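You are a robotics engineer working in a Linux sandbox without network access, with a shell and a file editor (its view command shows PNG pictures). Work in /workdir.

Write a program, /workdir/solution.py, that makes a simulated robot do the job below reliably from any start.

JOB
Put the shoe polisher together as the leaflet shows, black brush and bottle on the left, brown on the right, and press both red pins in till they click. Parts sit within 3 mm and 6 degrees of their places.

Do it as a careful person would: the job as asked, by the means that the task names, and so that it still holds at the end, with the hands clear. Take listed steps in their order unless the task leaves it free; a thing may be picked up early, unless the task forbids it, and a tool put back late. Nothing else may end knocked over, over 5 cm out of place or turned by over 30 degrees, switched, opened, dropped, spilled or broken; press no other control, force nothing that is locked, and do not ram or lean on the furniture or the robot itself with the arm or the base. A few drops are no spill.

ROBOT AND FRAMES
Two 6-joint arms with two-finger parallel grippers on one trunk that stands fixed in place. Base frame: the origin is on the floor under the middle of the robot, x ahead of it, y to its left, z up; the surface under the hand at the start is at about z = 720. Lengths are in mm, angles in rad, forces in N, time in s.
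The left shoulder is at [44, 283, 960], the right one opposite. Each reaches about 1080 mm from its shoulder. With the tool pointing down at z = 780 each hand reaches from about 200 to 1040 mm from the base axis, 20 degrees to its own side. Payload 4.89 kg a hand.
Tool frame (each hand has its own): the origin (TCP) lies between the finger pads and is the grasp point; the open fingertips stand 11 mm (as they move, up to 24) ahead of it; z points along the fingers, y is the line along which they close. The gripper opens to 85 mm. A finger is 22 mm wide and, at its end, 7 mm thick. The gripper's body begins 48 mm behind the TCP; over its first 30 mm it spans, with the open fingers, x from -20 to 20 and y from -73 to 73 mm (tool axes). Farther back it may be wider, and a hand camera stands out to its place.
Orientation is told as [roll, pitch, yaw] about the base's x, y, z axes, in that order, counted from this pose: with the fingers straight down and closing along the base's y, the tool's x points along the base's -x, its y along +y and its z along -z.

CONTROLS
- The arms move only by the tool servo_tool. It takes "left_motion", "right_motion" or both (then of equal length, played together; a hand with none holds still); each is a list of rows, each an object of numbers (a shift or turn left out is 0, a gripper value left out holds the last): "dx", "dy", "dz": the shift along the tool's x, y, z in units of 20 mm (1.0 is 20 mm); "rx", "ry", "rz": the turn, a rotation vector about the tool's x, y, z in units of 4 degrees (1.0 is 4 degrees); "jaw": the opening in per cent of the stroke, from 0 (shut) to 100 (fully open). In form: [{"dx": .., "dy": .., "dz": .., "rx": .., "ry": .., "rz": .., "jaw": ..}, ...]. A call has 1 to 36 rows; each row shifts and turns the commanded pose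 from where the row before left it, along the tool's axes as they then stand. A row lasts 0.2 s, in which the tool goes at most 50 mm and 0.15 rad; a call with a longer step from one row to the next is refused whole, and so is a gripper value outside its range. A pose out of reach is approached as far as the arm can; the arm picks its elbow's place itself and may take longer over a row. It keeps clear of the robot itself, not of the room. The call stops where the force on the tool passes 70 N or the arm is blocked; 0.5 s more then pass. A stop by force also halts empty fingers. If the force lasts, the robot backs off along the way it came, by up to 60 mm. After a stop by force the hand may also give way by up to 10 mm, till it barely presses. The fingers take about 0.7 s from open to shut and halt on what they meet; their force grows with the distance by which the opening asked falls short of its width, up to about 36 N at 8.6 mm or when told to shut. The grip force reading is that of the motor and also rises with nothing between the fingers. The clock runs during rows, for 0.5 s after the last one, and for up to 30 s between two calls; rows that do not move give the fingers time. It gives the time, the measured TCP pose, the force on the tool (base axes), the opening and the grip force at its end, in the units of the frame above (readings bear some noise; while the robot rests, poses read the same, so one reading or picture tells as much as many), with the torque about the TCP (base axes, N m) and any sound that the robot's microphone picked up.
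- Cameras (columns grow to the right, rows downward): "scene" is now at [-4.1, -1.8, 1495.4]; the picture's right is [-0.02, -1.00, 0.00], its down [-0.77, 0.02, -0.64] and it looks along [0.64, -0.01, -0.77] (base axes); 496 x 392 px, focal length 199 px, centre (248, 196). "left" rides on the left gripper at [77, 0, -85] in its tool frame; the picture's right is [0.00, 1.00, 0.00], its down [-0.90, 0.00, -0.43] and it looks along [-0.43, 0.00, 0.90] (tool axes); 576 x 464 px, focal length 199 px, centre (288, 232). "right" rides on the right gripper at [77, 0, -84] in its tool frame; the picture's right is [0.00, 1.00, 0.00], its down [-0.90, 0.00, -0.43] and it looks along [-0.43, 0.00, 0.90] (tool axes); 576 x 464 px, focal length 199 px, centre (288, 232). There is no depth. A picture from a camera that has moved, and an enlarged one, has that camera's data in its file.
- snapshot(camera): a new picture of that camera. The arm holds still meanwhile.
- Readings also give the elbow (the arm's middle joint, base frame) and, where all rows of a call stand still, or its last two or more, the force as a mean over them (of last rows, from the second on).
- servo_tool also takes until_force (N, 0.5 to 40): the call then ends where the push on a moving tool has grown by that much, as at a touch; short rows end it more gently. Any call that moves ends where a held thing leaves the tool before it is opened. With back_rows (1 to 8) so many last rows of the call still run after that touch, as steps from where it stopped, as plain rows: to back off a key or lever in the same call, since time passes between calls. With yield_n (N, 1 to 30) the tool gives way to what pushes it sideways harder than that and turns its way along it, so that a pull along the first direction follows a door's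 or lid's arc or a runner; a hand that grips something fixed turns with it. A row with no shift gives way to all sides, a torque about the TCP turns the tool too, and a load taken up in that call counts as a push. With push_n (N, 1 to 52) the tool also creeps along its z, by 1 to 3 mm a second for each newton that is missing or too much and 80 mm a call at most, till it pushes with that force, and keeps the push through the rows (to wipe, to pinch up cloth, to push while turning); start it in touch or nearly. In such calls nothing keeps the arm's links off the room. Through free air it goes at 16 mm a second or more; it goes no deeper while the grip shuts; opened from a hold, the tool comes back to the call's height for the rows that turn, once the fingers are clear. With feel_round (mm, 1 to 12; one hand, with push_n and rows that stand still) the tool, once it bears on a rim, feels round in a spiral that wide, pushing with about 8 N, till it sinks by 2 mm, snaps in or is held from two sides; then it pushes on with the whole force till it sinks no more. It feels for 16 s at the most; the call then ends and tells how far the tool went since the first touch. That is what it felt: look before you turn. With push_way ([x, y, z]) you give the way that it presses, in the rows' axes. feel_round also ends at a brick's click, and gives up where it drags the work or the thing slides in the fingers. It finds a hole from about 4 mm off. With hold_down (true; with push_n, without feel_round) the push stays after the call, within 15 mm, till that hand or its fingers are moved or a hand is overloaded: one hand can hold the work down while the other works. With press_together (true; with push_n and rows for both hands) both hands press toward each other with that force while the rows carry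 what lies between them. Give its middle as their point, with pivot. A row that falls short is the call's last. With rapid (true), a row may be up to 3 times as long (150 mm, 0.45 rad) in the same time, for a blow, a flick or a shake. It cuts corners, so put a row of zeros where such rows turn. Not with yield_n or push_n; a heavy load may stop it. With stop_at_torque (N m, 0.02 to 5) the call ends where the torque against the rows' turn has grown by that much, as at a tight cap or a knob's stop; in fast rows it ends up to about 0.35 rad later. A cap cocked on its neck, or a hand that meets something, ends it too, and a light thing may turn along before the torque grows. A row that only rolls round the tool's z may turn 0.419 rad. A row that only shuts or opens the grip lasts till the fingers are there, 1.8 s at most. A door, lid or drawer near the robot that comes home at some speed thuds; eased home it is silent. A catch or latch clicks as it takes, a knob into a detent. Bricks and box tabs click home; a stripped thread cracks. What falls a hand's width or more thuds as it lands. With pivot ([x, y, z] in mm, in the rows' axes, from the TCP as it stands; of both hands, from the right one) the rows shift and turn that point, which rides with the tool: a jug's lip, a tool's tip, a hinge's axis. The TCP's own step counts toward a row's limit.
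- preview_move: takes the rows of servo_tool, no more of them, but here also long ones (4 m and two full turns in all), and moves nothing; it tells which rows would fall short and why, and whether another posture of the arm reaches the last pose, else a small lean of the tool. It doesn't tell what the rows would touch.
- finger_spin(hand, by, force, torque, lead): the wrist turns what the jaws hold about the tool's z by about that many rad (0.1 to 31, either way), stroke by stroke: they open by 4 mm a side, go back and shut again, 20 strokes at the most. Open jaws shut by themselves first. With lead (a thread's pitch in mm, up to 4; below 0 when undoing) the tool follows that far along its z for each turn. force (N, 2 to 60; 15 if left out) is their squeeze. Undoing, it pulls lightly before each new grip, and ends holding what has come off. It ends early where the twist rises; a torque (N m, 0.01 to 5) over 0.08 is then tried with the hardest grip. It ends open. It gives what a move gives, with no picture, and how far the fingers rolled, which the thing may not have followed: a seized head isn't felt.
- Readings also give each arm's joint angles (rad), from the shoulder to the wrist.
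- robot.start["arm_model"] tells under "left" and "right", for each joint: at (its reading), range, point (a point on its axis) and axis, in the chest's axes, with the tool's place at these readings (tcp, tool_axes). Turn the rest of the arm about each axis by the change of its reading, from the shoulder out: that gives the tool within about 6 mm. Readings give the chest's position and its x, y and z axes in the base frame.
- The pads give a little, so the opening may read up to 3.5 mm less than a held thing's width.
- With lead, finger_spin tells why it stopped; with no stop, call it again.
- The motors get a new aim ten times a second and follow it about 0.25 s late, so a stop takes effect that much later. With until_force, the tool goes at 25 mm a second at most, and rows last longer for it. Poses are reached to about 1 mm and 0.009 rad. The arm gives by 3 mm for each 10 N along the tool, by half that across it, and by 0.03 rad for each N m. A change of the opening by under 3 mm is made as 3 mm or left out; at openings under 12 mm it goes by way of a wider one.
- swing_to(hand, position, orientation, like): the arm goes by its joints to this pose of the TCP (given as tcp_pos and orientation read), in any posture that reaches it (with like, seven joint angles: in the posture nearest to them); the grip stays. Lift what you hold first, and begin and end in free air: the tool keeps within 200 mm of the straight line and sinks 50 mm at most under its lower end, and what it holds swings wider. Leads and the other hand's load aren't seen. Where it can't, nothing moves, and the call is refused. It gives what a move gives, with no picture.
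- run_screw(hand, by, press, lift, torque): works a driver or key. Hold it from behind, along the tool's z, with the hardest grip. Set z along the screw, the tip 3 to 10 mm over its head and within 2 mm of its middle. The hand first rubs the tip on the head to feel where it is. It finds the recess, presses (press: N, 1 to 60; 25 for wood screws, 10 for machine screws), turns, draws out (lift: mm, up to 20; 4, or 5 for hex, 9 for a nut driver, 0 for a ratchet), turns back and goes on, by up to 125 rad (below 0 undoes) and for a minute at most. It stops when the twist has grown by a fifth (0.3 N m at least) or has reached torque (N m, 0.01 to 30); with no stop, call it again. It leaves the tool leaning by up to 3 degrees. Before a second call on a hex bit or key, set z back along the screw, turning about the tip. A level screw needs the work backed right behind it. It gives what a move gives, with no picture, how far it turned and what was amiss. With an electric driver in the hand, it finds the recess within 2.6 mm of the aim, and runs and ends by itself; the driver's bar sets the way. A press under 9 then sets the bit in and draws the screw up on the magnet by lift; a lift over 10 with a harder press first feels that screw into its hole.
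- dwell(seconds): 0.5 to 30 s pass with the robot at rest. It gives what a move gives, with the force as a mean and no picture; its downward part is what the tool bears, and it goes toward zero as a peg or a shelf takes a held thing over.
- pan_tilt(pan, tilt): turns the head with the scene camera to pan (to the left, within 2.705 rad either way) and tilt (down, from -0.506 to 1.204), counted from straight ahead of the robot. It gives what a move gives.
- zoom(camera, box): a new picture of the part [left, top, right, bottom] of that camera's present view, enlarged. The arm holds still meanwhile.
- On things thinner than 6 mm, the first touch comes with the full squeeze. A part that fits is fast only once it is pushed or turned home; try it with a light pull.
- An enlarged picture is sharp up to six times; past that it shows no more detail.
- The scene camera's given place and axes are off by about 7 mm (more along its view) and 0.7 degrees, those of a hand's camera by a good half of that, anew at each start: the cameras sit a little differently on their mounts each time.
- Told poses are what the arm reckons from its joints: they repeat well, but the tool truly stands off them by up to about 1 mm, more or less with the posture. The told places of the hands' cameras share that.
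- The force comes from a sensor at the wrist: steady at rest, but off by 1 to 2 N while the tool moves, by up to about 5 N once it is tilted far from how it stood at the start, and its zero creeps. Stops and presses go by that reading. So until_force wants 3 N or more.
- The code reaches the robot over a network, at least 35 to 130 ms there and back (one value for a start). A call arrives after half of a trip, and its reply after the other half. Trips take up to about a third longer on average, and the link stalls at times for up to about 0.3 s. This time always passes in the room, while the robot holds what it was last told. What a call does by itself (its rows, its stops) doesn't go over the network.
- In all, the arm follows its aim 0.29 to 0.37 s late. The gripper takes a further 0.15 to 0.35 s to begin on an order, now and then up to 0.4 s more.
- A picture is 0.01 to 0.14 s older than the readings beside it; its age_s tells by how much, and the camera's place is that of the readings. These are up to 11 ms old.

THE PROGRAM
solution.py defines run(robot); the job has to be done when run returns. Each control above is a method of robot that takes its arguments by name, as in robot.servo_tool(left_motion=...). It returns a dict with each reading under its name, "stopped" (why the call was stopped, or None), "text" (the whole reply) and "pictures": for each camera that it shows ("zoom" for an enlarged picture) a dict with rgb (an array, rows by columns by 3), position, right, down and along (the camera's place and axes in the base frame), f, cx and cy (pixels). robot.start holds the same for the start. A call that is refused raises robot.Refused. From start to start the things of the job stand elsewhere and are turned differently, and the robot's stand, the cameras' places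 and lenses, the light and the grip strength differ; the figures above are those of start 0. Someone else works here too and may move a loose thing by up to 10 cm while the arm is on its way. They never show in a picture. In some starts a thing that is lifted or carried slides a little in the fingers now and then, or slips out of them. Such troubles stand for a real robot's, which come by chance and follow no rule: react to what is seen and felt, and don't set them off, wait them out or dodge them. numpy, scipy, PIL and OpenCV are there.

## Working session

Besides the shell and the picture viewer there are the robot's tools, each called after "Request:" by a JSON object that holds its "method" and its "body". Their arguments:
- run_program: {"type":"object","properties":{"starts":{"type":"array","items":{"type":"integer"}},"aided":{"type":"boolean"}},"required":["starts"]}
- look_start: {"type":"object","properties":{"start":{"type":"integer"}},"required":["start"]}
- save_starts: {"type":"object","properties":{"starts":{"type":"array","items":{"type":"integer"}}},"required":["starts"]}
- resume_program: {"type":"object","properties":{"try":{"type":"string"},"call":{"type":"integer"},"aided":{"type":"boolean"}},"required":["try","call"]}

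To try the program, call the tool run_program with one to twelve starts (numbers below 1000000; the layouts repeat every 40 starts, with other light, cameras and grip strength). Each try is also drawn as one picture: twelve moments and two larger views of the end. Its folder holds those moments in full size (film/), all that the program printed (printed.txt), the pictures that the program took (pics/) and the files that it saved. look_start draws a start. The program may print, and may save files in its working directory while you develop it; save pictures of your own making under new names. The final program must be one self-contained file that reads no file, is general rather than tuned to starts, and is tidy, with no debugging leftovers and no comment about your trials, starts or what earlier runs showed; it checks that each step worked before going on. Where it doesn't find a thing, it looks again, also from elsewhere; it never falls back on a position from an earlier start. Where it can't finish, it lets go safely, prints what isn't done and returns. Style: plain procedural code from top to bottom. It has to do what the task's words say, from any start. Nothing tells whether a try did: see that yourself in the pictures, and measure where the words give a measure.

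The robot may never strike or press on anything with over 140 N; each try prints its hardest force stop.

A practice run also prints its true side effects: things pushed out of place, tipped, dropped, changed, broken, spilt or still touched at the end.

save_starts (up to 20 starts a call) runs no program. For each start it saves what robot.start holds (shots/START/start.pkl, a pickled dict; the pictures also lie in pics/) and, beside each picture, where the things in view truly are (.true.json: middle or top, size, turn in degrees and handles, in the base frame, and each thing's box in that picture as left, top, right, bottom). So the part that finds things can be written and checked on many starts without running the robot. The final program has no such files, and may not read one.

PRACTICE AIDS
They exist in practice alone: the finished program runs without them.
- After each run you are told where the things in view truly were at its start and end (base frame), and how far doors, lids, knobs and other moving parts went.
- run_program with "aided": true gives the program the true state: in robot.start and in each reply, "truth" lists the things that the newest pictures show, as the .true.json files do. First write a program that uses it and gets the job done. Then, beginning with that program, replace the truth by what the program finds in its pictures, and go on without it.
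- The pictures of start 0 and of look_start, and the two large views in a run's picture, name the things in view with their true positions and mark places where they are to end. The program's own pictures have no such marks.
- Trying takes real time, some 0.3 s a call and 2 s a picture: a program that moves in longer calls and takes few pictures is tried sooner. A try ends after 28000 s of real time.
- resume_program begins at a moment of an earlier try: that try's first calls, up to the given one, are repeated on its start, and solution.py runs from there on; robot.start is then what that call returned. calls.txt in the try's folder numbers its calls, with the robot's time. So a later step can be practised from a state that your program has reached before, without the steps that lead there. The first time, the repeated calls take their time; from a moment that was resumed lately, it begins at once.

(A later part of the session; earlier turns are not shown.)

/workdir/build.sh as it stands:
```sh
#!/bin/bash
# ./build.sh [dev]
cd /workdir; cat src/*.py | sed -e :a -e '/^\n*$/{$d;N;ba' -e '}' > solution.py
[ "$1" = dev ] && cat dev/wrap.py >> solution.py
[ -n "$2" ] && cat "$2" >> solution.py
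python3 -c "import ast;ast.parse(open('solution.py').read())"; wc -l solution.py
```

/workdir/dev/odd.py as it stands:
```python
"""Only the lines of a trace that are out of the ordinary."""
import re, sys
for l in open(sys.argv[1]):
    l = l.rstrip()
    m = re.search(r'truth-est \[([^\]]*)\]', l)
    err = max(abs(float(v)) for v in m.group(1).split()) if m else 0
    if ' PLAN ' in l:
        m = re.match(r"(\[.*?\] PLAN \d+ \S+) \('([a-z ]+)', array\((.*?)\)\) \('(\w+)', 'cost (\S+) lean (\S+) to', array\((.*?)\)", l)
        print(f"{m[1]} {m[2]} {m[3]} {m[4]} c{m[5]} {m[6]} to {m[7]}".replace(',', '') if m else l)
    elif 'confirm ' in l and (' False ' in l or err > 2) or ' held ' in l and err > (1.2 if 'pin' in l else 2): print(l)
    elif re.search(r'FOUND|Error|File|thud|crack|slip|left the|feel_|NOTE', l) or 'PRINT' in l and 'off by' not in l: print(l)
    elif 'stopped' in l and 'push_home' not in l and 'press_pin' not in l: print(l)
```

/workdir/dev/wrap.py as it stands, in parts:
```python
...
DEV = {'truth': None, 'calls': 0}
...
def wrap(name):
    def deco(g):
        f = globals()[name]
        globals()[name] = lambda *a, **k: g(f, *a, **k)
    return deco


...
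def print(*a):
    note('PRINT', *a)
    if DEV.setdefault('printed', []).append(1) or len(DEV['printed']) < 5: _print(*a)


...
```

```bash
cd /workdir && ls runs/041_start33/pics | head -30; cat dev/v.py; cat dev/wrap.py; cat dev/tr.sh; cat dev/resume.py
```

```text
000_left.json
000_left.png
000_right.json
000_right.png
000_scene.json
000_scene.png
005_scene.json
005_scene.png
006_zoom.json
006_zoom.png
008_zoom.json
008_zoom.png
009_zoom.json
009_zoom.png
012_zoom.json
012_zoom.png
013_zoom.json
013_zoom.png
015_zoom.json
015_zoom.png
016_zoom.json
016_zoom.png
019_zoom.json
019_zoom.png
020_zoom.json
020_zoom.png
022_zoom.json
022_zoom.png
023_zoom.json
023_zoom.png
"""v.py RUN cols scale i[:after] ... -> v/a.png (prefix r for raw)"""
exec(open('/workdir/dev/off.py').read())
openrun(sys.argv[1]); ims=[]
for a in sys.argv[4:]:
    if a[0]=='r': ims.append(RUN['pics'][int(a[1:])]['rgb'])
    else: ims.append(drawn(*map(int,a.split(':'))))
montage(ims,'/workdir/v/a.png',int(sys.argv[2]),float(sys.argv[3]),sys.argv[4:])


# ======================= development wrapper (never part of the final program)
import pickle, sys, traceback, time as _time
LOG, TRACE = [], []
np.set_printoptions(suppress=True, precision=1, linewidth=200)
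NAME = {'metal flange': 'flange', 'black brush wheel': 'black brush', 'brown brush wheel': 'brown brush', 'yellow spacer': 'spacer',
        'felt buff': 'buff', 'black cream bottle': 'black bottle', 'brown cream bottle': 'brown bottle',
        'green splash guard': 'guard', 'red locking pin': 'pin'}
DEV = {'truth': None, 'calls': 0}


def lean_of(pose):
    return degrees_between(pose[:3, 2], -Z)


def note(*a):
    TRACE.append(f"[{DEV['calls']:4d} {state['reply']['time_s']:6.1f}] " + ' '.join(str(x) for x in a))


def snapshot_state():
    return {'base': {k: v.copy() for k, v in state['base'].items()}, 'mount': {k: v.copy() for k, v in state['mount'].items()},
            'seat': state.get('seat'), 'mat': dict(state['mat']), 'calls': DEV['calls'], 'M': DEV.get('M'),
            'lens': {k: {n: v[n] for n in ('camera', 'told', 'f', 'centre', 'limit')} for k, v in state['lens'].items()}, 'aim': dict(state.get('aim', {})), 'cradles': list(state['cradles']),
            'reply': {k: v for k, v in state['reply'].items() if k not in ('pictures', 'truth')},
            'misses': state['misses'], 'things': [{k: (list(v) if k == 'tried' else v) for k, v in t.items() if k != 'form'} for t in state['things']]}


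class Spy:
    def __init__(self, robot):
        self._r = robot; self.start = robot.start; self.Refused = robot.Refused

    def __getattr__(self, name):
        f = getattr(self._r, name)
        def call(**kw):
            DEV['calls'] += 1
            r = f(**kw)
            if r.get('truth') and r.get('pictures'): DEV['truth'] = r['truth']
            if name == 'zoom': DEV['pic'] = next(iter(r['pictures'].values()))
            return r
        return call


def truth_near(thing, pose=None):
    pose = thing['pose'] if pose is None else pose
    T = [t for t in DEV['truth'] or [] if NAME.get(t['name']) == thing['name']]
    if not T: return ''
    p = pose[:3, 3] if thing['name'] != 'pin' else apply(pose, -10 * Z)
    M = state['base']['left'][:3, 3].copy(); M[2] = 729
    if 'M' not in DEV:
        F = np.array([t['centre'] for t in DEV.get('first', []) if 'spacer' in t['name']])
        DEV['M'] = vec(F[:, 0].mean() + 15, F[:, 1].mean(), 729) if len(F) == 2 else M
    M = DEV['M']
    t = min(T, key=lambda t: np.linalg.norm(vec(*t['centre']) - M - p))
    return f"(truth-est {vec(*t['centre']) - M - p} tilt {t.get('tilt')})"


def wrap(name):
    def deco(g):
        f = globals()[name]
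        globals()[name] = lambda *a, **k: g(f, *a, **k)
    return deco


def caller():
    return '<'.join([fr.name for fr in traceback.extract_stack() if fr.name not in ('_', '<lambda>', 'caller', 'run', 'call', '<module>', '<listcomp>', '<genexpr>', 'move', 'play')][::-1][:3])


@wrap('look')
def _(f, camera, *a, **k):
    view = f(camera, *a, **k)
    pic = dict(DEV['pic']); pic['rgb'] = cv2.imencode('.png', np.asarray(pic['rgb'], np.uint8))[1]
    with open('pics.bin', 'ab') as file: pic['at'] = file.tell(); pic['n'] = file.write(pic.pop('rgb').tobytes())
    LOG.append({**pic, 'tag': caller(), 'hand': camera, 'truth': DEV['truth'], 'state': snapshot_state(), 'screens': view['screens'], 'scale': view['f'] / pic['f']})
    view['index'] = len(LOG) - 1
    if camera == 'scene' and len([t for t in DEV['truth'] or [] if 'spacer' in t['name']]) == 2: DEV.setdefault('first', DEV['truth'])
    note('look', len(LOG) - 1, camera, LOG[-1]['tag'])
    return view


@wrap('play')
def _(f, hand, poses, opening=None, **options):
    out = f(hand, poses, opening, **options); r = state['reply']
    extra = [l for l in r['text'].split('\n') if not l.startswith(('left', 'right', 'chest', 'head', 'time_s', 'The last', 'truth')) and l.strip()]
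    note(' ', hand[0], caller(), len(poses), 'rows', '' if opening is None else f'jaw{opening:.0f}', ' '.join(f'{k[:5]}={v}' for k, v in options.items() if k != 'push_way'), 'p', tool(hand)[:3, 3], 'miss', poses and tool(hand)[:3, 3] - poses[-1][:3, 3],
         'F', r[hand + '_contact_force'], 'gap', gap(hand), ' | '.join(extra).replace('the force on the tool changed by as much as was asked; the commanded pose now lies on the row', 'F').replace("'s line, as far as the tool got", '')[:400])
    return out


@wrap('confirm')
def _(f, thing, views, *a, **k):
    was = thing['pose']; out = f(thing, views, *a, **k)
    mark = 0 if not views else settle(thing['form'], thing['pose'], views, known(thing), (1, 1, 1, 1, 1, 1))[1]
    note('confirm', thing['name'], [v.get('index') for v in views], out, f'mark {mark:.2f}', thing['pose'][:3, 3], 'moved', thing['pose'][:3, 3] - was[:3, 3], 'axis', (thing['pose'][:3, 2] * 100).round(), truth_near(thing))
    return out


@wrap('measure_held')
def _(f, thing, job, *a, **k):
    was = job['held']; out = f(thing, job, *a, **k)
    note('held', thing['name'], 'change', job['held'][:3, 3] - was[:3, 3], np.degrees(log(job['held'][:3, :3] @ was[:3, :3].T)), truth_near(thing, tool(job['hand']) @ job['held']))
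    return out


@wrap('keep_watch')
def _(f):
    PLANS.append(snapshot_state()); was = [(t, t['mark']) for t in state['things']]; f(); DEV['t'] = _time.process_time()
    note('watch', len(PLANS) - 1, ' '.join(f"{t['name'][:2]}{t['mark'] * 100:.0f}" for t in state['things'] if t['mark']))


@wrap('look_again')
def _(f, thing):
    note('NOTE look again', thing['name'], thing['pose'][:3, 3], f"{thing['mark']:.2f}", caller()); f(thing)


for _name in ('forget', 'push_ring', 'lay_down', 'search', 'secure', 'press_pin', 'shove', 'second_opinion'):
    @wrap(_name)
    def _(f, *a, _name=_name):
        if _name in ('search', 'lay_down', 'second_opinion'): note('NOTE', _name, a[0] if _name == 'search' else '')
        out = f(*a)
        if _name in ('forget', 'push_ring', 'shove') or _name in ('secure', 'press_pin') and not out: note('NOTE', _name, out, [x['name'] for x in a if isinstance(x, dict) and 'form' in x], caller())
        return out


@wrap('next_move')
def _(f, *a, **k):
    thing, job = f(*a, **k)
    if not job: note('NOTE no plan', len(PLANS) - 1, a[1][0]['name'])
    return thing, job


@wrap('carry_out')
def _(f, thing, job):
    t = DEV['t']
    note('PLAN', len(PLANS) - 1, f'{_time.process_time() - t:.1f}s', thing and (thing['name'], thing['pose'][:3, 3]),
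         job and (job['hand'], f"cost {job['cost']:.1f} lean {lean_of(job['pick']):.0f}/{lean_of(job['put']):.0f} to", job['to'][:3, 3], 'grip', inv(job['grip']['pose'])[:3, 3], job['opening'], job['release'], 'askew' * (job['grip']['entry'] is not job['grip']['pose'])))
    return f(thing, job)


PLANS = []


@wrap('calibrate')
def _(f, hand, *a):
    out = f(hand, *a); note('NOTE calib', hand, out, state['base'][hand][:3, 3], state['mount'][hand][:3, 3]); return out


@wrap('add_missing')
def _(f, *a, **k):
    t = _time.process_time(); had = list(state['things']); out = f(*a, **k)
    note('FOUND', f'{_time.process_time() - t:.1f}s', 'missing', {n: c - sum(t['name'] == n for t in state['things']) for n, c in KIT.items() if c != sum(t['name'] == n for t in state['things'])})
    DEV['truth'] = LOG[-1]['truth']
    for thing in state['things']:
        if not any(thing is h for h in had): note('     ', thing['name'], thing['pose'][:3, 3], (thing['pose'][:3, 2] * 100).round(), truth_near(thing))
    return out


_print = print
def print(*a):
    note('PRINT', *a)
    if DEV.setdefault('printed', []).append(1) or len(DEV['printed']) < 5: _print(*a)


@wrap('run')
def _(f, robot):
    try:
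        globals().get('MAIN', f)(Spy(robot))
    except BaseException:
        TRACE.append(traceback.format_exc()); _print(traceback.format_exc()[-1500:])
    import resource; note('NOTE memory', resource.getrusage(0).ru_maxrss // 1024, 'MB cpu', round(_time.process_time()))
    open('trace.txt', 'w').write('\n'.join(TRACE) + '\n')
    pickle.dump({'pics': LOG, 'plans': PLANS, 'end': snapshot_state()}, open('log.pkl', 'wb'))
#!/bin/bash
# tr.sh RUN [width] | tr.sh RUN all FROM TO [width] | tr.sh RUN odd [width]
f=$(ls -d /workdir/runs/$1*/ | head -1)trace.txt
short() { sed 's/  */ /g; s/array//g; s/\[ /[/g; s/truth-est/T-E/; s/<transfer//; s/<fit_part//; s/stopped in row/row/; s/ (left hand)//; s/ (right hand)//; s/: F.s line.*//; s/-0\. /0 /g; s/ 0\. / 0 /g'; }
if [ "$2" = all ]; then awk -v a=$3 -v b=$4 '{n=substr($0,2,4)+0; if(n>=a&&n<=b) print}' $f | short | cut -c1-${5:-230}
elif [ "$2" = odd ]; then python3 /workdir/dev/odd.py $f | short | cut -c1-${3:-170}
else grep -E 'PLAN|PRINT|confirm |held |FOUND|stopped|Error|File|sound|slip|left the' $f | short | cut -c1-${2:-190}; fi
"""resume.py RUN PLAN [extra.py]: builds solution.py so that it goes on from that plan of that run; prints the call number."""
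import sys, pickle, glob, base64, zlib, subprocess
d=glob.glob(f'/workdir/runs/{sys.argv[1]}*/')[0]
L=pickle.load(open(d+'log.pkl','rb'))
s=L['pics'][int(sys.argv[2][1:])]['state'] if sys.argv[2][0]=='p' else L['plans'][int(sys.argv[2])]
blob=base64.b64encode(zlib.compress(pickle.dumps(s))).decode()
open('/workdir/v/resume_part.py','w').write(f'''
import base64, zlib
def resumed(robot):
    s = pickle.loads(zlib.decompress(base64.b64decode("{blob}")))
    state.clear(); state['misses'] = 0; state.update(s); state.update(robot=robot, reply=robot.start, heard='')
    state['things'] = [dict({{'mark': 0.0}}, **t, form=SHAPES[t['name']]) for t in s['things']]
    DEV['calls'] = s['calls']
    if s['M'] is not None: DEV['M'] = s['M']
    go()
def go():
    assemble(leaflet_steps()); print('left:', [s['name'] for s in still_to_do(leaflet_steps())])
MAIN = resumed
'''+(open(sys.argv[3]).read() if len(sys.argv)>3 else ''))
subprocess.run(['/workdir/build.sh','dev','/workdir/v/resume_part.py']); print(d,'call',s['calls'])
```

```bash
cd /workdir && cp solution.py v/final_041.py && cat > dev/pm.py <<'E'
"""pm.py RUN FROM TO cols scale [step]: montage of a run's own pictures"""
import sys, glob, os, json, cv2, numpy as np
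d=glob.glob(f'/workdir/runs/{sys.argv[1]}*/')[0]
fs=[f for f in sorted(glob.glob(d+'pics/*.png'), key=lambda f:int(os.path.basename(f).split('_')[0])) if int(sys.argv[2])<=int(os.path.basename(f).split('_')[0])<=int(sys.argv[3])]
fs=fs[::int(sys.argv[6]) if len(sys.argv)>6 else 1]
cols=int(sys.argv[4]); s=float(sys.argv[5]); W,H=int(576*s),int(464*s)
out=np.zeros((H*((len(fs)+cols-1)//cols),W*cols,3),np.uint8)
for k,f in enumerate(fs):
    im=cv2.resize(cv2.imread(f),(W,H),interpolation=cv2.INTER_AREA)
    cv2.putText(im,os.path.basename(f).split('_')[0],(3,14),0,0.5,(0,255,255),1)
    out[k//cols*H:k//cols*H+H,k%cols*W:k%cols*W+W]=im
cv2.imwrite('/workdir/v/a.png',out); print(len(fs))
E
cat runs/041_start33/pics/006_zoom.json; python3 dev/pm.py 041_start33 70 260 6 0.42
```

```text
{"position": [-2.4, 0.0, 1497.7], "right": [0.0006, -1.0, 0.0], "down": [-0.7512, -0.0005, -0.6601], "along": [0.6601, 0.0004, -0.7512], "f": 425.1, "cx": 249.0, "cy": 205.4, "age_s": 0.019}61
```

View /workdir/v/a.png

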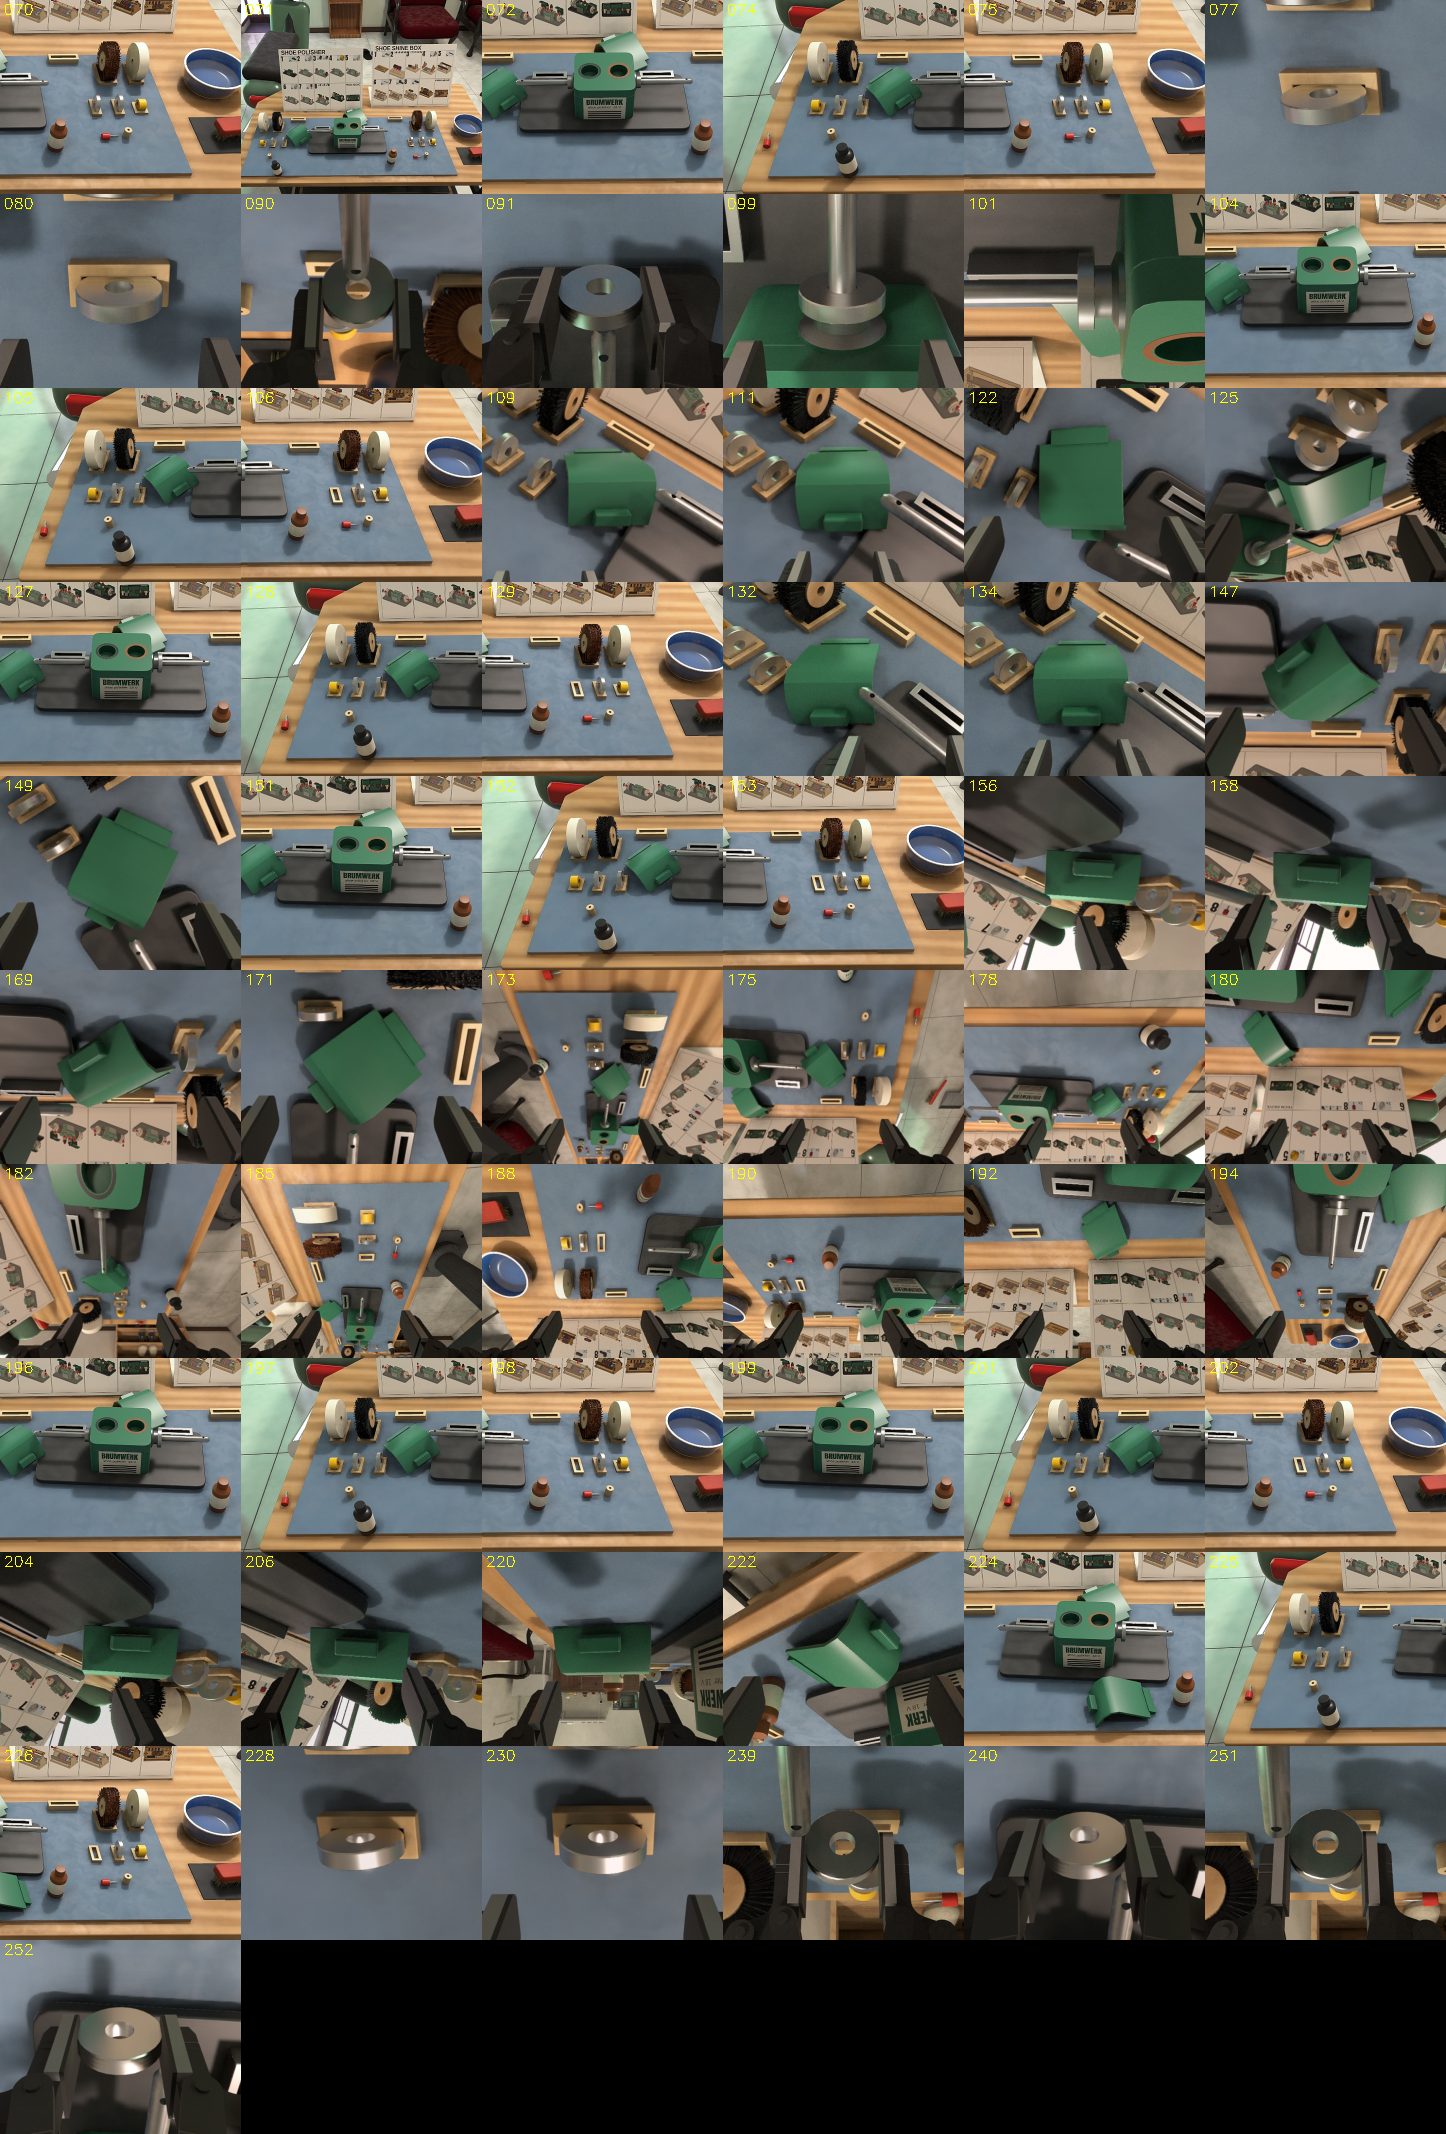

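```bash
cd /workdir && cat > v/short.py <<'E'


@wrap('keep_watch')
def _(f):
    if DEV['calls'] > 185: raise RuntimeError('enough')
    f()
E
./build.sh dev v/short.py
```

```text
2325 solution.py
```

Request:
{"method": "run_program", "body": {"starts": [33], "aided": true}}

```text
start 33: the program ran to its end; ended at 510 s after 222 calls; force stops 0; side effects: none; picture: runs/042_start33/film.png
truly, at the start (base frame, mm): metal flange middle [735.0, 270.0, 747.0], turned 0.0 degrees; black brush wheel middle [845.0, 315.0, 772.0], turned 0.0 degrees; yellow spacer middle [735.0, 370.0, 742.0], turned 180.0 degrees; felt buff middle [845.0, 382.0, 771.0], turned -2.0 degrees; metal flange middle [735.0, 320.0, 747.0], turned 0.0 degrees; green splash guard middle [779.0, 208.0, 743.0], turned -54.0 degrees; black cream bottle middle [571.0, 270.0, 766.0], turned 162.0 degrees; metal flange middle [735.0, -310.0, 747.0], turned 0.0 degrees; brown brush wheel middle [845.0, -355.0, 772.0], turned 0.0 degrees; felt buff middle [845.0, -422.0, 771.0], turned -2.0 degrees; metal flange middle [735.0, -360.0, 747.0], turned 0.0 degrees; green splash guard middle [908.0, -65.0, 731.0], turned 120.0 degrees; brown cream bottle middle [629.0, -206.0, 766.0], turned 76.0 degrees; red locking pin middle [653.0, 458.0, 727.0], turned -82.0 degrees; red locking pin middle [650.0, -324.0, 736.0], turned 180.0 degrees; shoe polisher middle [750.0, -20.0, 777.0], turned -90.0 degrees
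truly, at the end (base frame, mm): metal flange middle [751.0, 75.0, 747.0], turned 90.0 degrees; black brush wheel middle [845.0, 315.0, 774.0], turned 0.0 degrees; yellow spacer middle [735.0, 370.0, 742.0], turned 0.0 degrees; felt buff middle [845.0, 382.0, 772.0], turned 0.0 degrees; metal flange middle [735.0, 320.0, 748.0], turned 0.0 degrees; green splash guard middle [615.0, 38.0, 736.0], turned -177.0 degrees; black cream bottle middle [571.0, 270.0, 766.0], turned 162.0 degrees; metal flange middle [755.0, -97.0, 795.0], turned 177.0 degrees; brown brush wheel middle [845.0, -355.0, 774.0], turned 0.0 degrees; yellow spacer middle [735.0, -410.0, 742.0], turned 0.0 degrees; felt buff middle [845.0, -422.0, 772.0], turned 0.0 degrees; metal flange middle [735.0, -360.0, 748.0], turned 0.0 degrees; green splash guard middle [908.0, -65.0, 731.0], turned 120.0 degrees; brown cream bottle middle [629.0, -206.0, 766.0], turned 76.0 degrees; red locking pin middle [653.0, 458.0, 727.0], turned -82.0 degrees; red locking pin middle [650.0, -324.0, 736.0], turned 180.0 degrees
Traceback (most recent call last):
  File "solution.py", line 2314, in _
    globals().get('MAIN', f)(Spy(robot))
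    ~~~~~~~~~~~~~~~~~~~~~~~~^^^^^^^^^^^^
  File "solution.py", line 2137, in run
    assemble(steps)
    ~~~~~~~~^^^^^^^
  File "solution.py", line 2092, in assemble
    keep_watch()
    ~~~~~~~~~~^^
  File "solution.py", line 2208, in <lambda>
    globals()[name] = lambda *a, **k: g(f, *a, **k)
                                      ~^^^^^^^^^^^^
  File "solution.py", line 2324, in _
    if DEV['calls'] > 185: raise RuntimeError('enough')
                           ^^^^^^^^^^^^^^^^^^^^^^^^^^^^
RuntimeError: enough
```

```bash
cd /workdir && dev/tr.sh 042_start33 all 55 225 250 | grep -v -E '\] look |travel<' | head -120
```

```text
[58 101.9] FOUND 52.4s missing {}
[58 101.9] leaflet [307.8 126. 129.4] [-86. 0 51.] 
[58 101.9] leaflet [345.2 -344.6 124.9] [-84. -2. 54.] 
[58 101.9] guard [28.7 227.7 14.4] [-78. -46. 43.] (T-E [0.3 0.3 -0.4] tilt 64)
[58 101.9] guard [158.7 -43.6 2.1] [82. 47. 31.] (T-E [-0.7 -1.4 -0.1] tilt 69)
[58 101.9] buff [94.7 402.2 43. ] [0 -100. -1.] (T-E [0.3 -0.2 -1. ] tilt 90)
[58 101.9] buff [95.1 -402.3 42. ] [0. -100. 0.] (T-E [-0.1 0.3 0 ] tilt 90)
[58 101.9] black brush [94.6 334.7 44.2] [-2. 100. 6.] (T-E [0.4 0.3 -1.2] tilt 90)
[58 101.9] brown brush [94.9 -335.2 43.5] [-2. -100. 1.] (T-E [0.1 0.2 -0.5] tilt 90)
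[58 101.9] black bottle [-179.2 290.3 38.1] [-1. 0 100.] (T-E [0.2 -0.3 -1.1] tilt 0)
[58 101.9] brown bottle [-120.8 -186.1 37.7] [0. 0 100.] (T-E [-0.2 0.1 -0.7] tilt 0)
[58 101.9] bowl [70.3 -575.4 17.6] [0 -1. 100.] 
[58 101.9] nail brush [-84.8 -578. 11.9] [1. 2. 100.] 
[58 101.9] spacer [-15.4 389.6 13.2] [-3. -100. 7.] (T-E [0.4 0.4 -0.2] tilt 90)
[58 101.9] spacer [-14.6 -390.4 12.1] [-1. 100. -1.] (T-E [-0.4 0.4 0.9] tilt 90)
[58 101.9] pin [-107. 476.8 -1.8] [-99. -16. 1.] (T-E [0.1 -0.4 -0.1] tilt 90)
[58 101.9] pin [-99.6 -294.5 7. ] [-2. 100. -3.] (T-E [-0.6 0.5 -0.3] tilt 90)
[58 101.9] flange [-14.9 -340.3 18.3] [0 -100. 1.] (T-E [-0.1 0.3 -0.3] tilt 90)
[58 101.9] flange [-14.9 -289.9 18.5] [0 100. 1.] (T-E [-0.1 -0.1 -0.5] tilt 90)
[58 101.9] flange [-15.3 290.3 18.7] [1. -100. -1.] (T-E [0.3 -0.3 -0.7] tilt 90)
[58 101.9] flange [-15.2 341.2 18.1] [-2. 100. 4.] (T-E [0.2 -1.2 -0.1] tilt 90)
[58 101.9] post [-95. 340.5 11.5] [0 -3. 100.] 
[58 101.9] post [-94.9 -340.3 10.7] [0. 0 100.] 
[58 101.9] stand [145.2 243. 8.2] [3. 1. 100.] 
[58 101.9] stand [144.4 -242.8 8.6] [5. -2. 100.] 
[61 101.9] watch 0 gu91 gu59 bu90 bu83 bl70 br70 bl80 br79 sp77 sp71 pi79 pi66 fl74 fl69 fl71 fl77
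[61 101.9] PLAN 0 1.6s ('flange', ([-14.9, -289.9, 18.5])) ('right', 'cost 0.5 lean 0/0 to', ([0., -78., 66.]), 'grip', ([0. , 0 , 18.3]), 52.86, 48.86, '')
[65 140.5] confirm flange [32, 33] True mark 0.83 [-15. -290. 18.4] moved [-0.1 -0.1 -0.1] axis [-1. 100. -1.] (T-E [0 0 -0.4] tilt 90)
[66 142.2] r take<carry_out 1 rows jaw53 p [-14.4 -289.1 72.6] miss [0.5 0.6 0.9] F [-0.2, 0.0, 0.7] gap 53.2 
[67 144.0] r take<carry_out 5 rows until=6 p [-14.5 -289.3 45. ] miss [0.4 0.6 0.3] F [0.1, 0.1, 0.6] gap 53.2 
[68 145.5] r take<carry_out 4 rows until=6 p [-14.6 -289.1 37.2] miss [0.3 0.8 0.5] F [-0.3, 0.3, 0.8] gap 53.2 
[69 147.8] r set_jaw<take 5 rows jaw0 p [-14.6 -289.1 37.3] miss [0.3 0.5 0.6] F [0.2, 0.2, 1.4] gap 36.7 
[70 149.8] r take<carry_out 6 rows until=20 p [-14.6 -289.3 66.9] miss [0.3 0.3 0.1] F [-0.4, 0.2, -0.6] gap 36.7 
[75 158.7] held flange change [0.4 -0.5 0.1] [0 0.5 0.3] (T-E [0. 0.4 -0.1] tilt 90)
[78 167.9] r line_up<bring_home 4 rows p [0.2 -190. 85.1] miss [0.7 0.4 0.1] F [-0.2, -0.7, -0.6] gap 36.7 
[79 174.4] r push_home<bring_home 29 rows until=10.0 p [-0.6 -77.5 85.5] miss [-0.2 -5.1 0.4] F [-0.3, -2.7, -6.2] gap 36.7 row 29
[80 176.2] r set_jaw<let_go 3 rows jaw49 p [-0.6 -77.4 86.4] miss [-0.2 0.1 1.3] F [-0.6, 0.0, 0.3] gap 48.4 
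[81 177.5] r let_go<carry_out 3 rows p [-0.8 -77.5 106.7] miss [-0.4 0.2 0.9] F [-0.1, 0.4, -0.6] gap 48.7 
[82 179.0] r let_go<carry_out 4 rows p [-0.8 -77.7 141.6] miss [-0.4 0.3 0.5] F [-0.2, 0.0, -0.3] gap 48.7 
[85 183.1] confirm flange [36, 37] True mark 0.61 [-0.2 -78.1 65.7] moved [-0.1 0.6 -0.7] axis [0. 100. -0.] (T-E [0.2 0.1 0.3] tilt 90)
[89 188.1] watch 1 gu91 gu60 bu91 bu83 bl68 br68 bl81 br79 sp78 sp71 pi81 pi66 fl72 fl70 fl78
[89 188.1] PLAN 1 8.0s ('guard', ([28.7, 227.7, 14.4])) ('left', 'cost 3.3 lean 55/55 to', ([-140. , 180. , 7.7]), 'grip', ([27.4, 0 , 71.7]), 44, 48, '')
[93 205.3] confirm guard [41, 42] True mark 0.86 [28.8 227.9 15.4] moved [0.1 0.2 1.1] axis [-78. -45. 44.] (T-E [0.2 0.1 -1.4] tilt 64)
[94 206.9] l take<carry_out 2 rows jaw44 p [-53.9 180.5 65.7] miss [-1.2 -1.3 -0.9] F [-0.9, -1.7, 2.6] gap 44.5 
[95 208.7] l take<carry_out 5 rows until=6 p [-34.9 189.4 46.7] miss [0.4 -0.1 -0.7] F [-0.2, -1.2, 2.6] gap 44.5 
[96 210.2] l take<carry_out 4 rows until=6 p [-29.6 191.4 40.9] miss [0.6 -0.3 -0.8] F [-0.4, -0.8, 2.4] gap 44.5 
[97 212.3] l set_jaw<take 5 rows jaw0 p [-29.7 191.4 40.9] miss [0.5 -0.3 -0.5] F [-0.5, -0.6, 2.8] gap 36.1 
[98 214.4] l take<carry_out 7 rows until=20 p [-22. 192.1 52.5] miss [-7.3 0.4 -14.7] F [0.7, -1.1, 1.6] gap 36.1 row 7
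[99 215.9] l take<carry_out 4 rows until=6 p [-29.5 191.9 42.1] miss [0.7 0.2 0.4] F [-0.6, -0.6, 2.1] gap 36.1 
[100 217.6] l set_jaw<take 3 rows jaw44 p [-29.3 192. 41.1] miss [0.7 0.3 -0.6] F [0.3, -1.0, 2.6] gap 44.0 
[101 218.8] l take<carry_out 2 rows p [-65. 176.1 80.4] miss [0.2 0 -0.4] F [0.5, -0.9, 1.7] gap 44.0 
[101 218.8] NOTE look again guard [28.8 227.9 15.4] 0.00 transfer<carry_out<assemble
[105 225.9] confirm guard [43, 44] True mark 0.81 [29.4 228. 13.8] moved [0.7 0.1 -1.6] axis [-77. -46. 44.] (T-E [0.6 0 0.2] tilt 64)
[110 231.8] watch 2 gu91 gu60 bu90 bu86 bl68 br68 bl80 br79 sp79 sp75 pi79 pi67 fl73 fl74 fl79
[110 231.8] PLAN 2 9.3s ('guard', ([29.4, 228. , 13.8])) ('right', 'cost 4.8 lean 54/55 to', ([-140. , -60. , 7.7]), 'grip', ([30.4, 0 , 71.7]), 44, 48, '')
[115 250.5] confirm guard [48, 49] True mark 0.89 [29.2 228.9 14.4] moved [-0.2 0.9 0.6] axis [-77. -46. 45.] (T-E [0.8 -0.9 -0.4] tilt 64)
[116 251.8] r take<carry_out 1 rows jaw44 p [-54.2 178.7 62.2] miss [0.1 -0.5 -0.3] F [-1.1, -1.8, -1.9] gap 44.0 
[117 253.6] r take<carry_out 5 rows until=6 p [-34.7 188.8 46.3] miss [0.3 -0.6 -0.2] F [-1.4, -2.1, -1.8] gap 44.0 
[118 255.1] r take<carry_out 4 rows until=6 p [-28.8 191.9 41.4] miss [0.5 -0.5 -0.3] F [-0.9, -1.2, -1.3] gap 44.0 
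[119 257.3] r set_jaw<take 5 rows jaw0 p [-28.8 191.9 41.4] miss [0.5 -0.5 -0.3] F [-0.7, -1.4, -1.1] gap 36.1 
[120 259.7] r take<carry_out 7 rows until=20 p [-17.8 192.6 58.6] miss [-3.9 0.2 -8.9] F [-1.3, -1.5, -2.5] gap 36.1 row 7
[121 261.6] r take<carry_out 6 rows until=6 p [-29.3 192.2 41.9] miss [0. -0.2 0.2] F [-0.1, -0.7, 0.1] gap 36.1 
[122 263.4] r set_jaw<take 3 rows jaw44 p [-29.4 192. 40.8] miss [-0.1 -0.4 -0.9] F [-0.5, -1.2, -1.7] gap 44.0 
[123 264.5] r take<carry_out 2 rows p [-68.3 170.6 72.8] miss [0.2 -1. -1.1] F [-0.6, -1.1, -1.9] gap 44.0 
[123 264.5] NOTE look again guard [29.2 228.9 14.4] 0.00 transfer<carry_out<assemble
[129 281.5] confirm guard [50, 51] True mark 0.83 [29.6 228.3 14.9] moved [0.4 -0.7 0.4] axis [-76. -47. 44.] (T-E [0.4 -0.3 -0.9] tilt 64)
[133 286.4] watch 3 gu89 gu61 bu90 bu86 bl67 br68 bl81 br79 sp78 sp74 pi78 pi66 fl72 fl73 fl78
[133 286.4] PLAN 3 9.2s ('guard', ([29.6, 228.3, 14.9])) ('left', 'cost 5.5 lean 52/50 to', ([-140. , 60. , 7.7]), 'grip', ([-33.7, 0 , 67.5]), 60, 48, 'askew')
[137 303.7] confirm guard [55, 56] True mark 0.88 [29.6 228.3 15.9] moved [-0.1 0 1.1] axis [-77. -48. 43.] (T-E [0.4 -0.3 -1.9] tilt 64)
[138 305.7] l take<carry_out 3 rows jaw60 p [-52. 189. 65.2] miss [0.3 0.8 -0.3] F [-0.6, -1.2, 1.9] gap 60.5 
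[139 307.5] l take<carry_out 5 rows until=6 p [-35.6 191.4 44.4] miss [-0.1 0.6 -0.1] F [-0.1, -0.8, 2.1] gap 60.5 
[140 309.0] l take<carry_out 4 rows until=6 p [-30.6 191.5 38. ] miss [-0.1 0 -0.3] F [-0.4, -0.8, 2.5] gap 60.5 
[141 311.3] l set_jaw<take 5 rows jaw0 p [-30.9 191.6 38.4] miss [-0.4 0.1 0.1] F [-0.3, -0.6, 3.1] gap 37.2 
[142 313.5] l take<carry_out 7 rows until=20 p [-16.9 191.8 60.5] miss [-1.8 0.3 -3.5] F [-6.4, -0.4, -5.3] gap 36.7 
[144 322.0] l line_up<bring_home 4 rows p [-139.9 131.3 37.7] miss [0.1 0.4 -0.5] F [0.1, 1.6, 0.6] gap 36.7 
[145 323.7] l push_home<bring_home 4 rows until=5 p [-139.1 131.3 30.5] miss [0.9 0.4 3.3] F [0.7, 1.3, 0.0] gap 36.4 row 4
[146 325.4] l set_jaw<let_go 3 rows jaw48 p [-139.1 131.3 30.6] miss [0.9 0.4 0.1] F [0.6, 1.4, 0.5] gap 48.4 
[147 326.8] l let_go<carry_out 3 rows p [-139.4 143.1 47.1] miss [0.2 0.8 0.2] F [0.2, 0.9, 0.3] gap 48.4 
[148 328.1] l let_go<carry_out 3 rows p [-140.4 162.8 76.2] miss [-0.7 0.2 0.6] F [-0.2, 0.5, -0.3] gap 48.4 
[151 331.6] confirm guard [57, 58] True mark 0.82 [-134.9 59.2 7.8] moved [3.9 -1.3 -0.2] axis [-6. 91. 42.] (T-E [-0.1 -1.2 -0.8] tilt 65)
[155 336.6] watch 4 gu88 gu62 bu91 bu86 bl66 br68 bl82 br78 sp79 sp75 pi79 pi66 fl72 fl78 fl77
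[155 336.6] PLAN 4 0.6s ('flange', ([-15.3, 290.3, 18.7])) ('left', 'cost 0.5 lean 0/0 to', ([0., 78., 66.]), 'grip', ([0. , 0 , 18.3]), 52.86, 48.86, '')
[159 344.2] confirm flange [62, 63] True mark 0.81 [-15.1 289.7 18.5] moved [0.2 -0.7 -0.2] axis [-1. -100. -0.] (T-E [0.1 0.3 0.5] tilt 90)
[160 345.9] l take<carry_out 1 rows jaw53 p [-14.9 289.8 72.5] miss [0.3 0.2 0.8] F [0.4, 0.1, 0.1] gap 53.2 
[161 347.7] l take<carry_out 5 rows until=6 p [-15. 290. 45.4] miss [0.1 0.4 0.7] F [-0.3, 0.2, 0.4] gap 53.2 
[162 349.2] l take<carry_out 4 rows until=6 p [-14.8 290.2 36.7] miss [0.3 0.6 0 ] F [0.6, 0.2, 1.1] gap 53.2 
[163 351.6] l set_jaw<take 5 rows jaw0 p [-14.8 290.2 36.6] miss [0.3 0.5 -0.1] F [0.4, 0.2, 0.9] gap 36.7 
[164 353.5] l take<carry_out 6 rows until=20 p [-14.8 290.1 67.2] miss [0.4 0.5 0.5] F [0.3, 0.0, -0.3] gap 36.7 
[168 361.0] held flange change [0.4 0.8 -1. ] [0.1 0.9 0.2] (T-E [-0.4 0.3 -1.2] tilt 90)
[170 369.1] l line_up<bring_home 4 rows p [-1.6 191.8 83.6] miss [-0.8 -0.2 0.4] F [0.5, 0.2, -0.3] gap 36.7 
[171 370.2] l push_home<bring_home 29 rows until=10.0 p [-1.5 191.6 83.7] miss [-0.5 117.6 0.5] F [-0.1, 1.4, 0.1] gap 36.7 row 3
[172 387.6] l bring_home<carry_out 2 rows push_=10.0 feel_=4 p [-2.2 191.3 84.4] miss [-1.2 -0.3 1.2] F [2.1, 8.8, 0.3] gap 36.7 the left tool went since the first touch: [-0.5, -0.4, 1.0]
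[173 388.7] l push_home<bring_home 28 rows until=10.0 p [-2. 191.2 84.6] miss [0.2 115.9 0.2] F [1.3, 2.6, 0.0] gap 36.7 row 3
[174 389.9] l bring_home<carry_out 2 rows p [-3.1 199. 83.6] miss [-0.9 -1. -0.8] F [0.6, 0.3, 0.1] gap 36.7 
[178 397.0] held flange change [0.4 -0.6 3.3] [-0.1 -0.1 -2.1] (T-E [0.9 -0.3 -0.1] tilt 89)
[183 410.6] held flange change [-0.1 1. 0.5] [-0.4 0.2 0.1] (T-E [-0.1 0 -0.2] tilt 89)
[185 418.7] l line_up<bring_home 4 rows p [-1.4 192.3 86.7] miss [-0.3 0.5 -0.2] F [0.0, 2.8, 0.6] gap 36.7 
[186 419.8] l push_home<bring_home 29 rows until=10.0 p [-1.4 192.1 86.7] miss [-0.3 118.3 -0.2] F [0.5, 2.0, 1.1] gap 36.7 row 3
[187 434.1] l bring_home<carry_out 2 rows push_=10.0 feel_=5 p [-1.1 182.7 94.3] miss [0. -9.4 7.4] F [0.9, 2.1, 0.7] gap 36.7 the left tool went since the first touch: [0.3, -9.0, 7.8] | row 2: it sank and bears again, or is held from two sides; the
[188 436.1] l push_home<bring_home 26 rows until=10.0 p [-1.1 169.9 96.6] miss [0 96.2 2.3] F [-1.6, 0.7, 2.8] gap 37.2 row 7
[189 437.0] l push_home<bring_home 1 rows p [-1.1 170.3 96.3] miss [0.4 0.4 1.3] F [-1.4, 1.2, 4.2] gap 37.2 
[190 440.0] l push_home<bring_home 22 rows until=10.0 p [-4.8 121.8 97.7] miss [-3.3 46.9 2.6] F [-1.6, -0.4, 0.5] gap 37.2 row 12
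[191 440.9] l push_home<bring_home 1 rows p [-4.8 122.5 97.9] miss [0.4 0.7 0.1] F [-2.6, -0.2, 1.0] gap 37.2 
[192 443.7] l push_home<bring_home 12 rows until=15.0 p [-5.3 85.2 99.5] miss [-0.1 11.3 1.7] F [-4.3, 1.7, 3.4] gap 37.2 row 11
[193 444.6] l push_home<bring_home 1 rows p [-5.6 85.4 99.5] miss [0.7 0.2 0.8] F [-1.9, 2.9, 3.0] gap 37.2 
[194 446.5] l push_home<bring_home 5 rows until=20.0 p [-5.4 85. 99.6] miss [0.9 9.8 0.9] F [-1.4, 1.9, 2.7] gap 37.2 row 5
[195 447.4] l push_home<bring_home 1 rows p [-5.6 85.1 99.5] miss [1. 0.1 0.2] F [-1.3, 2.9, 3.3] gap 37.2 
[196 449.6] l set_jaw<let_go 3 rows jaw49 p [-5.7 85.2 99.5] miss [0.9 0.2 0.2] F [0.1, 0.1, 0.5] gap 48.7 
[197 450.9] l let_go<carry_out 3 rows p [-5.4 84.3 119.1] miss [0.8 -0.6 -0.2] F [0.3, 0.1, 0.1] gap 48.7 
[198 452.2] l let_go<carry_out 3 rows p [-6.4 84.5 154.1] miss [-0.4 -0.1 -0.2] F [0.2, -0.2, -0.1] gap 48.7 
[201 457.2] confirm flange [70, 71] False mark 0.17 [-4.5 85.4 78.5] moved [0. 0 0.] axis [-2. 100. 3.] (T-E [5.5 9.6 -60.5] tilt 180)
[203 460.7] confirm flange [70, 71, 72] False mark 0.17 [-4.5 85.4 78.5] moved [0. 0 0.] axis [-2. 100. 3.] (T-E [5.5 9.6 -60.5] tilt 180)
[205 466.9] l push_ring<secure<carry_out 11 rows until=6 p [0.8 114.6 97.2] miss [0.8 -0.7 12.4] F [0.4, 1.1, 0.4] gap 21.6 row 11
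[206 468.0] l push_ring<secure<carry_out 2 rows p [0.1 114.7 139.2] miss [0.1 -0.6 -0.6] F [0.0, 0.9, 0.1] gap 21.6 
[206 468.0] NOTE push_ring False ['flange'] secure<carry_out<assemble
[209 472.2] confirm flange [73, 74] False mark 0.20 [-4.5 85.4 78.5] moved [0. 0 0.] axis [-2. 100. 3.] (T-E [5.5 9.6 -60.5] tilt 180)
[211 477.3] confirm flange [73, 74, 75] False mark 0.15 [-4.5 85.4 78.5] moved [0. 0 0.] axis [-2. 100. 3.] (T-E [5.5 9.6 -60.5] tilt 180)
[213 487.9] l push_ring<secure<carry_out 12 rows until=6 p [0.7 114.8 97.2] miss [0.7 -0.5 12.4] F [0.2, -0.1, 0.8] gap 22.4 row 12
[214 489.2] l push_ring<secure<carry_out 2 rows p [0.2 114.9 139.9] miss [0.2 -0.4 0.1] F [0.0, -0.3, -0.3] gap 22.4 
[214 489.2] NOTE push_ring False ['flange'] secure<carry_out<assemble
```

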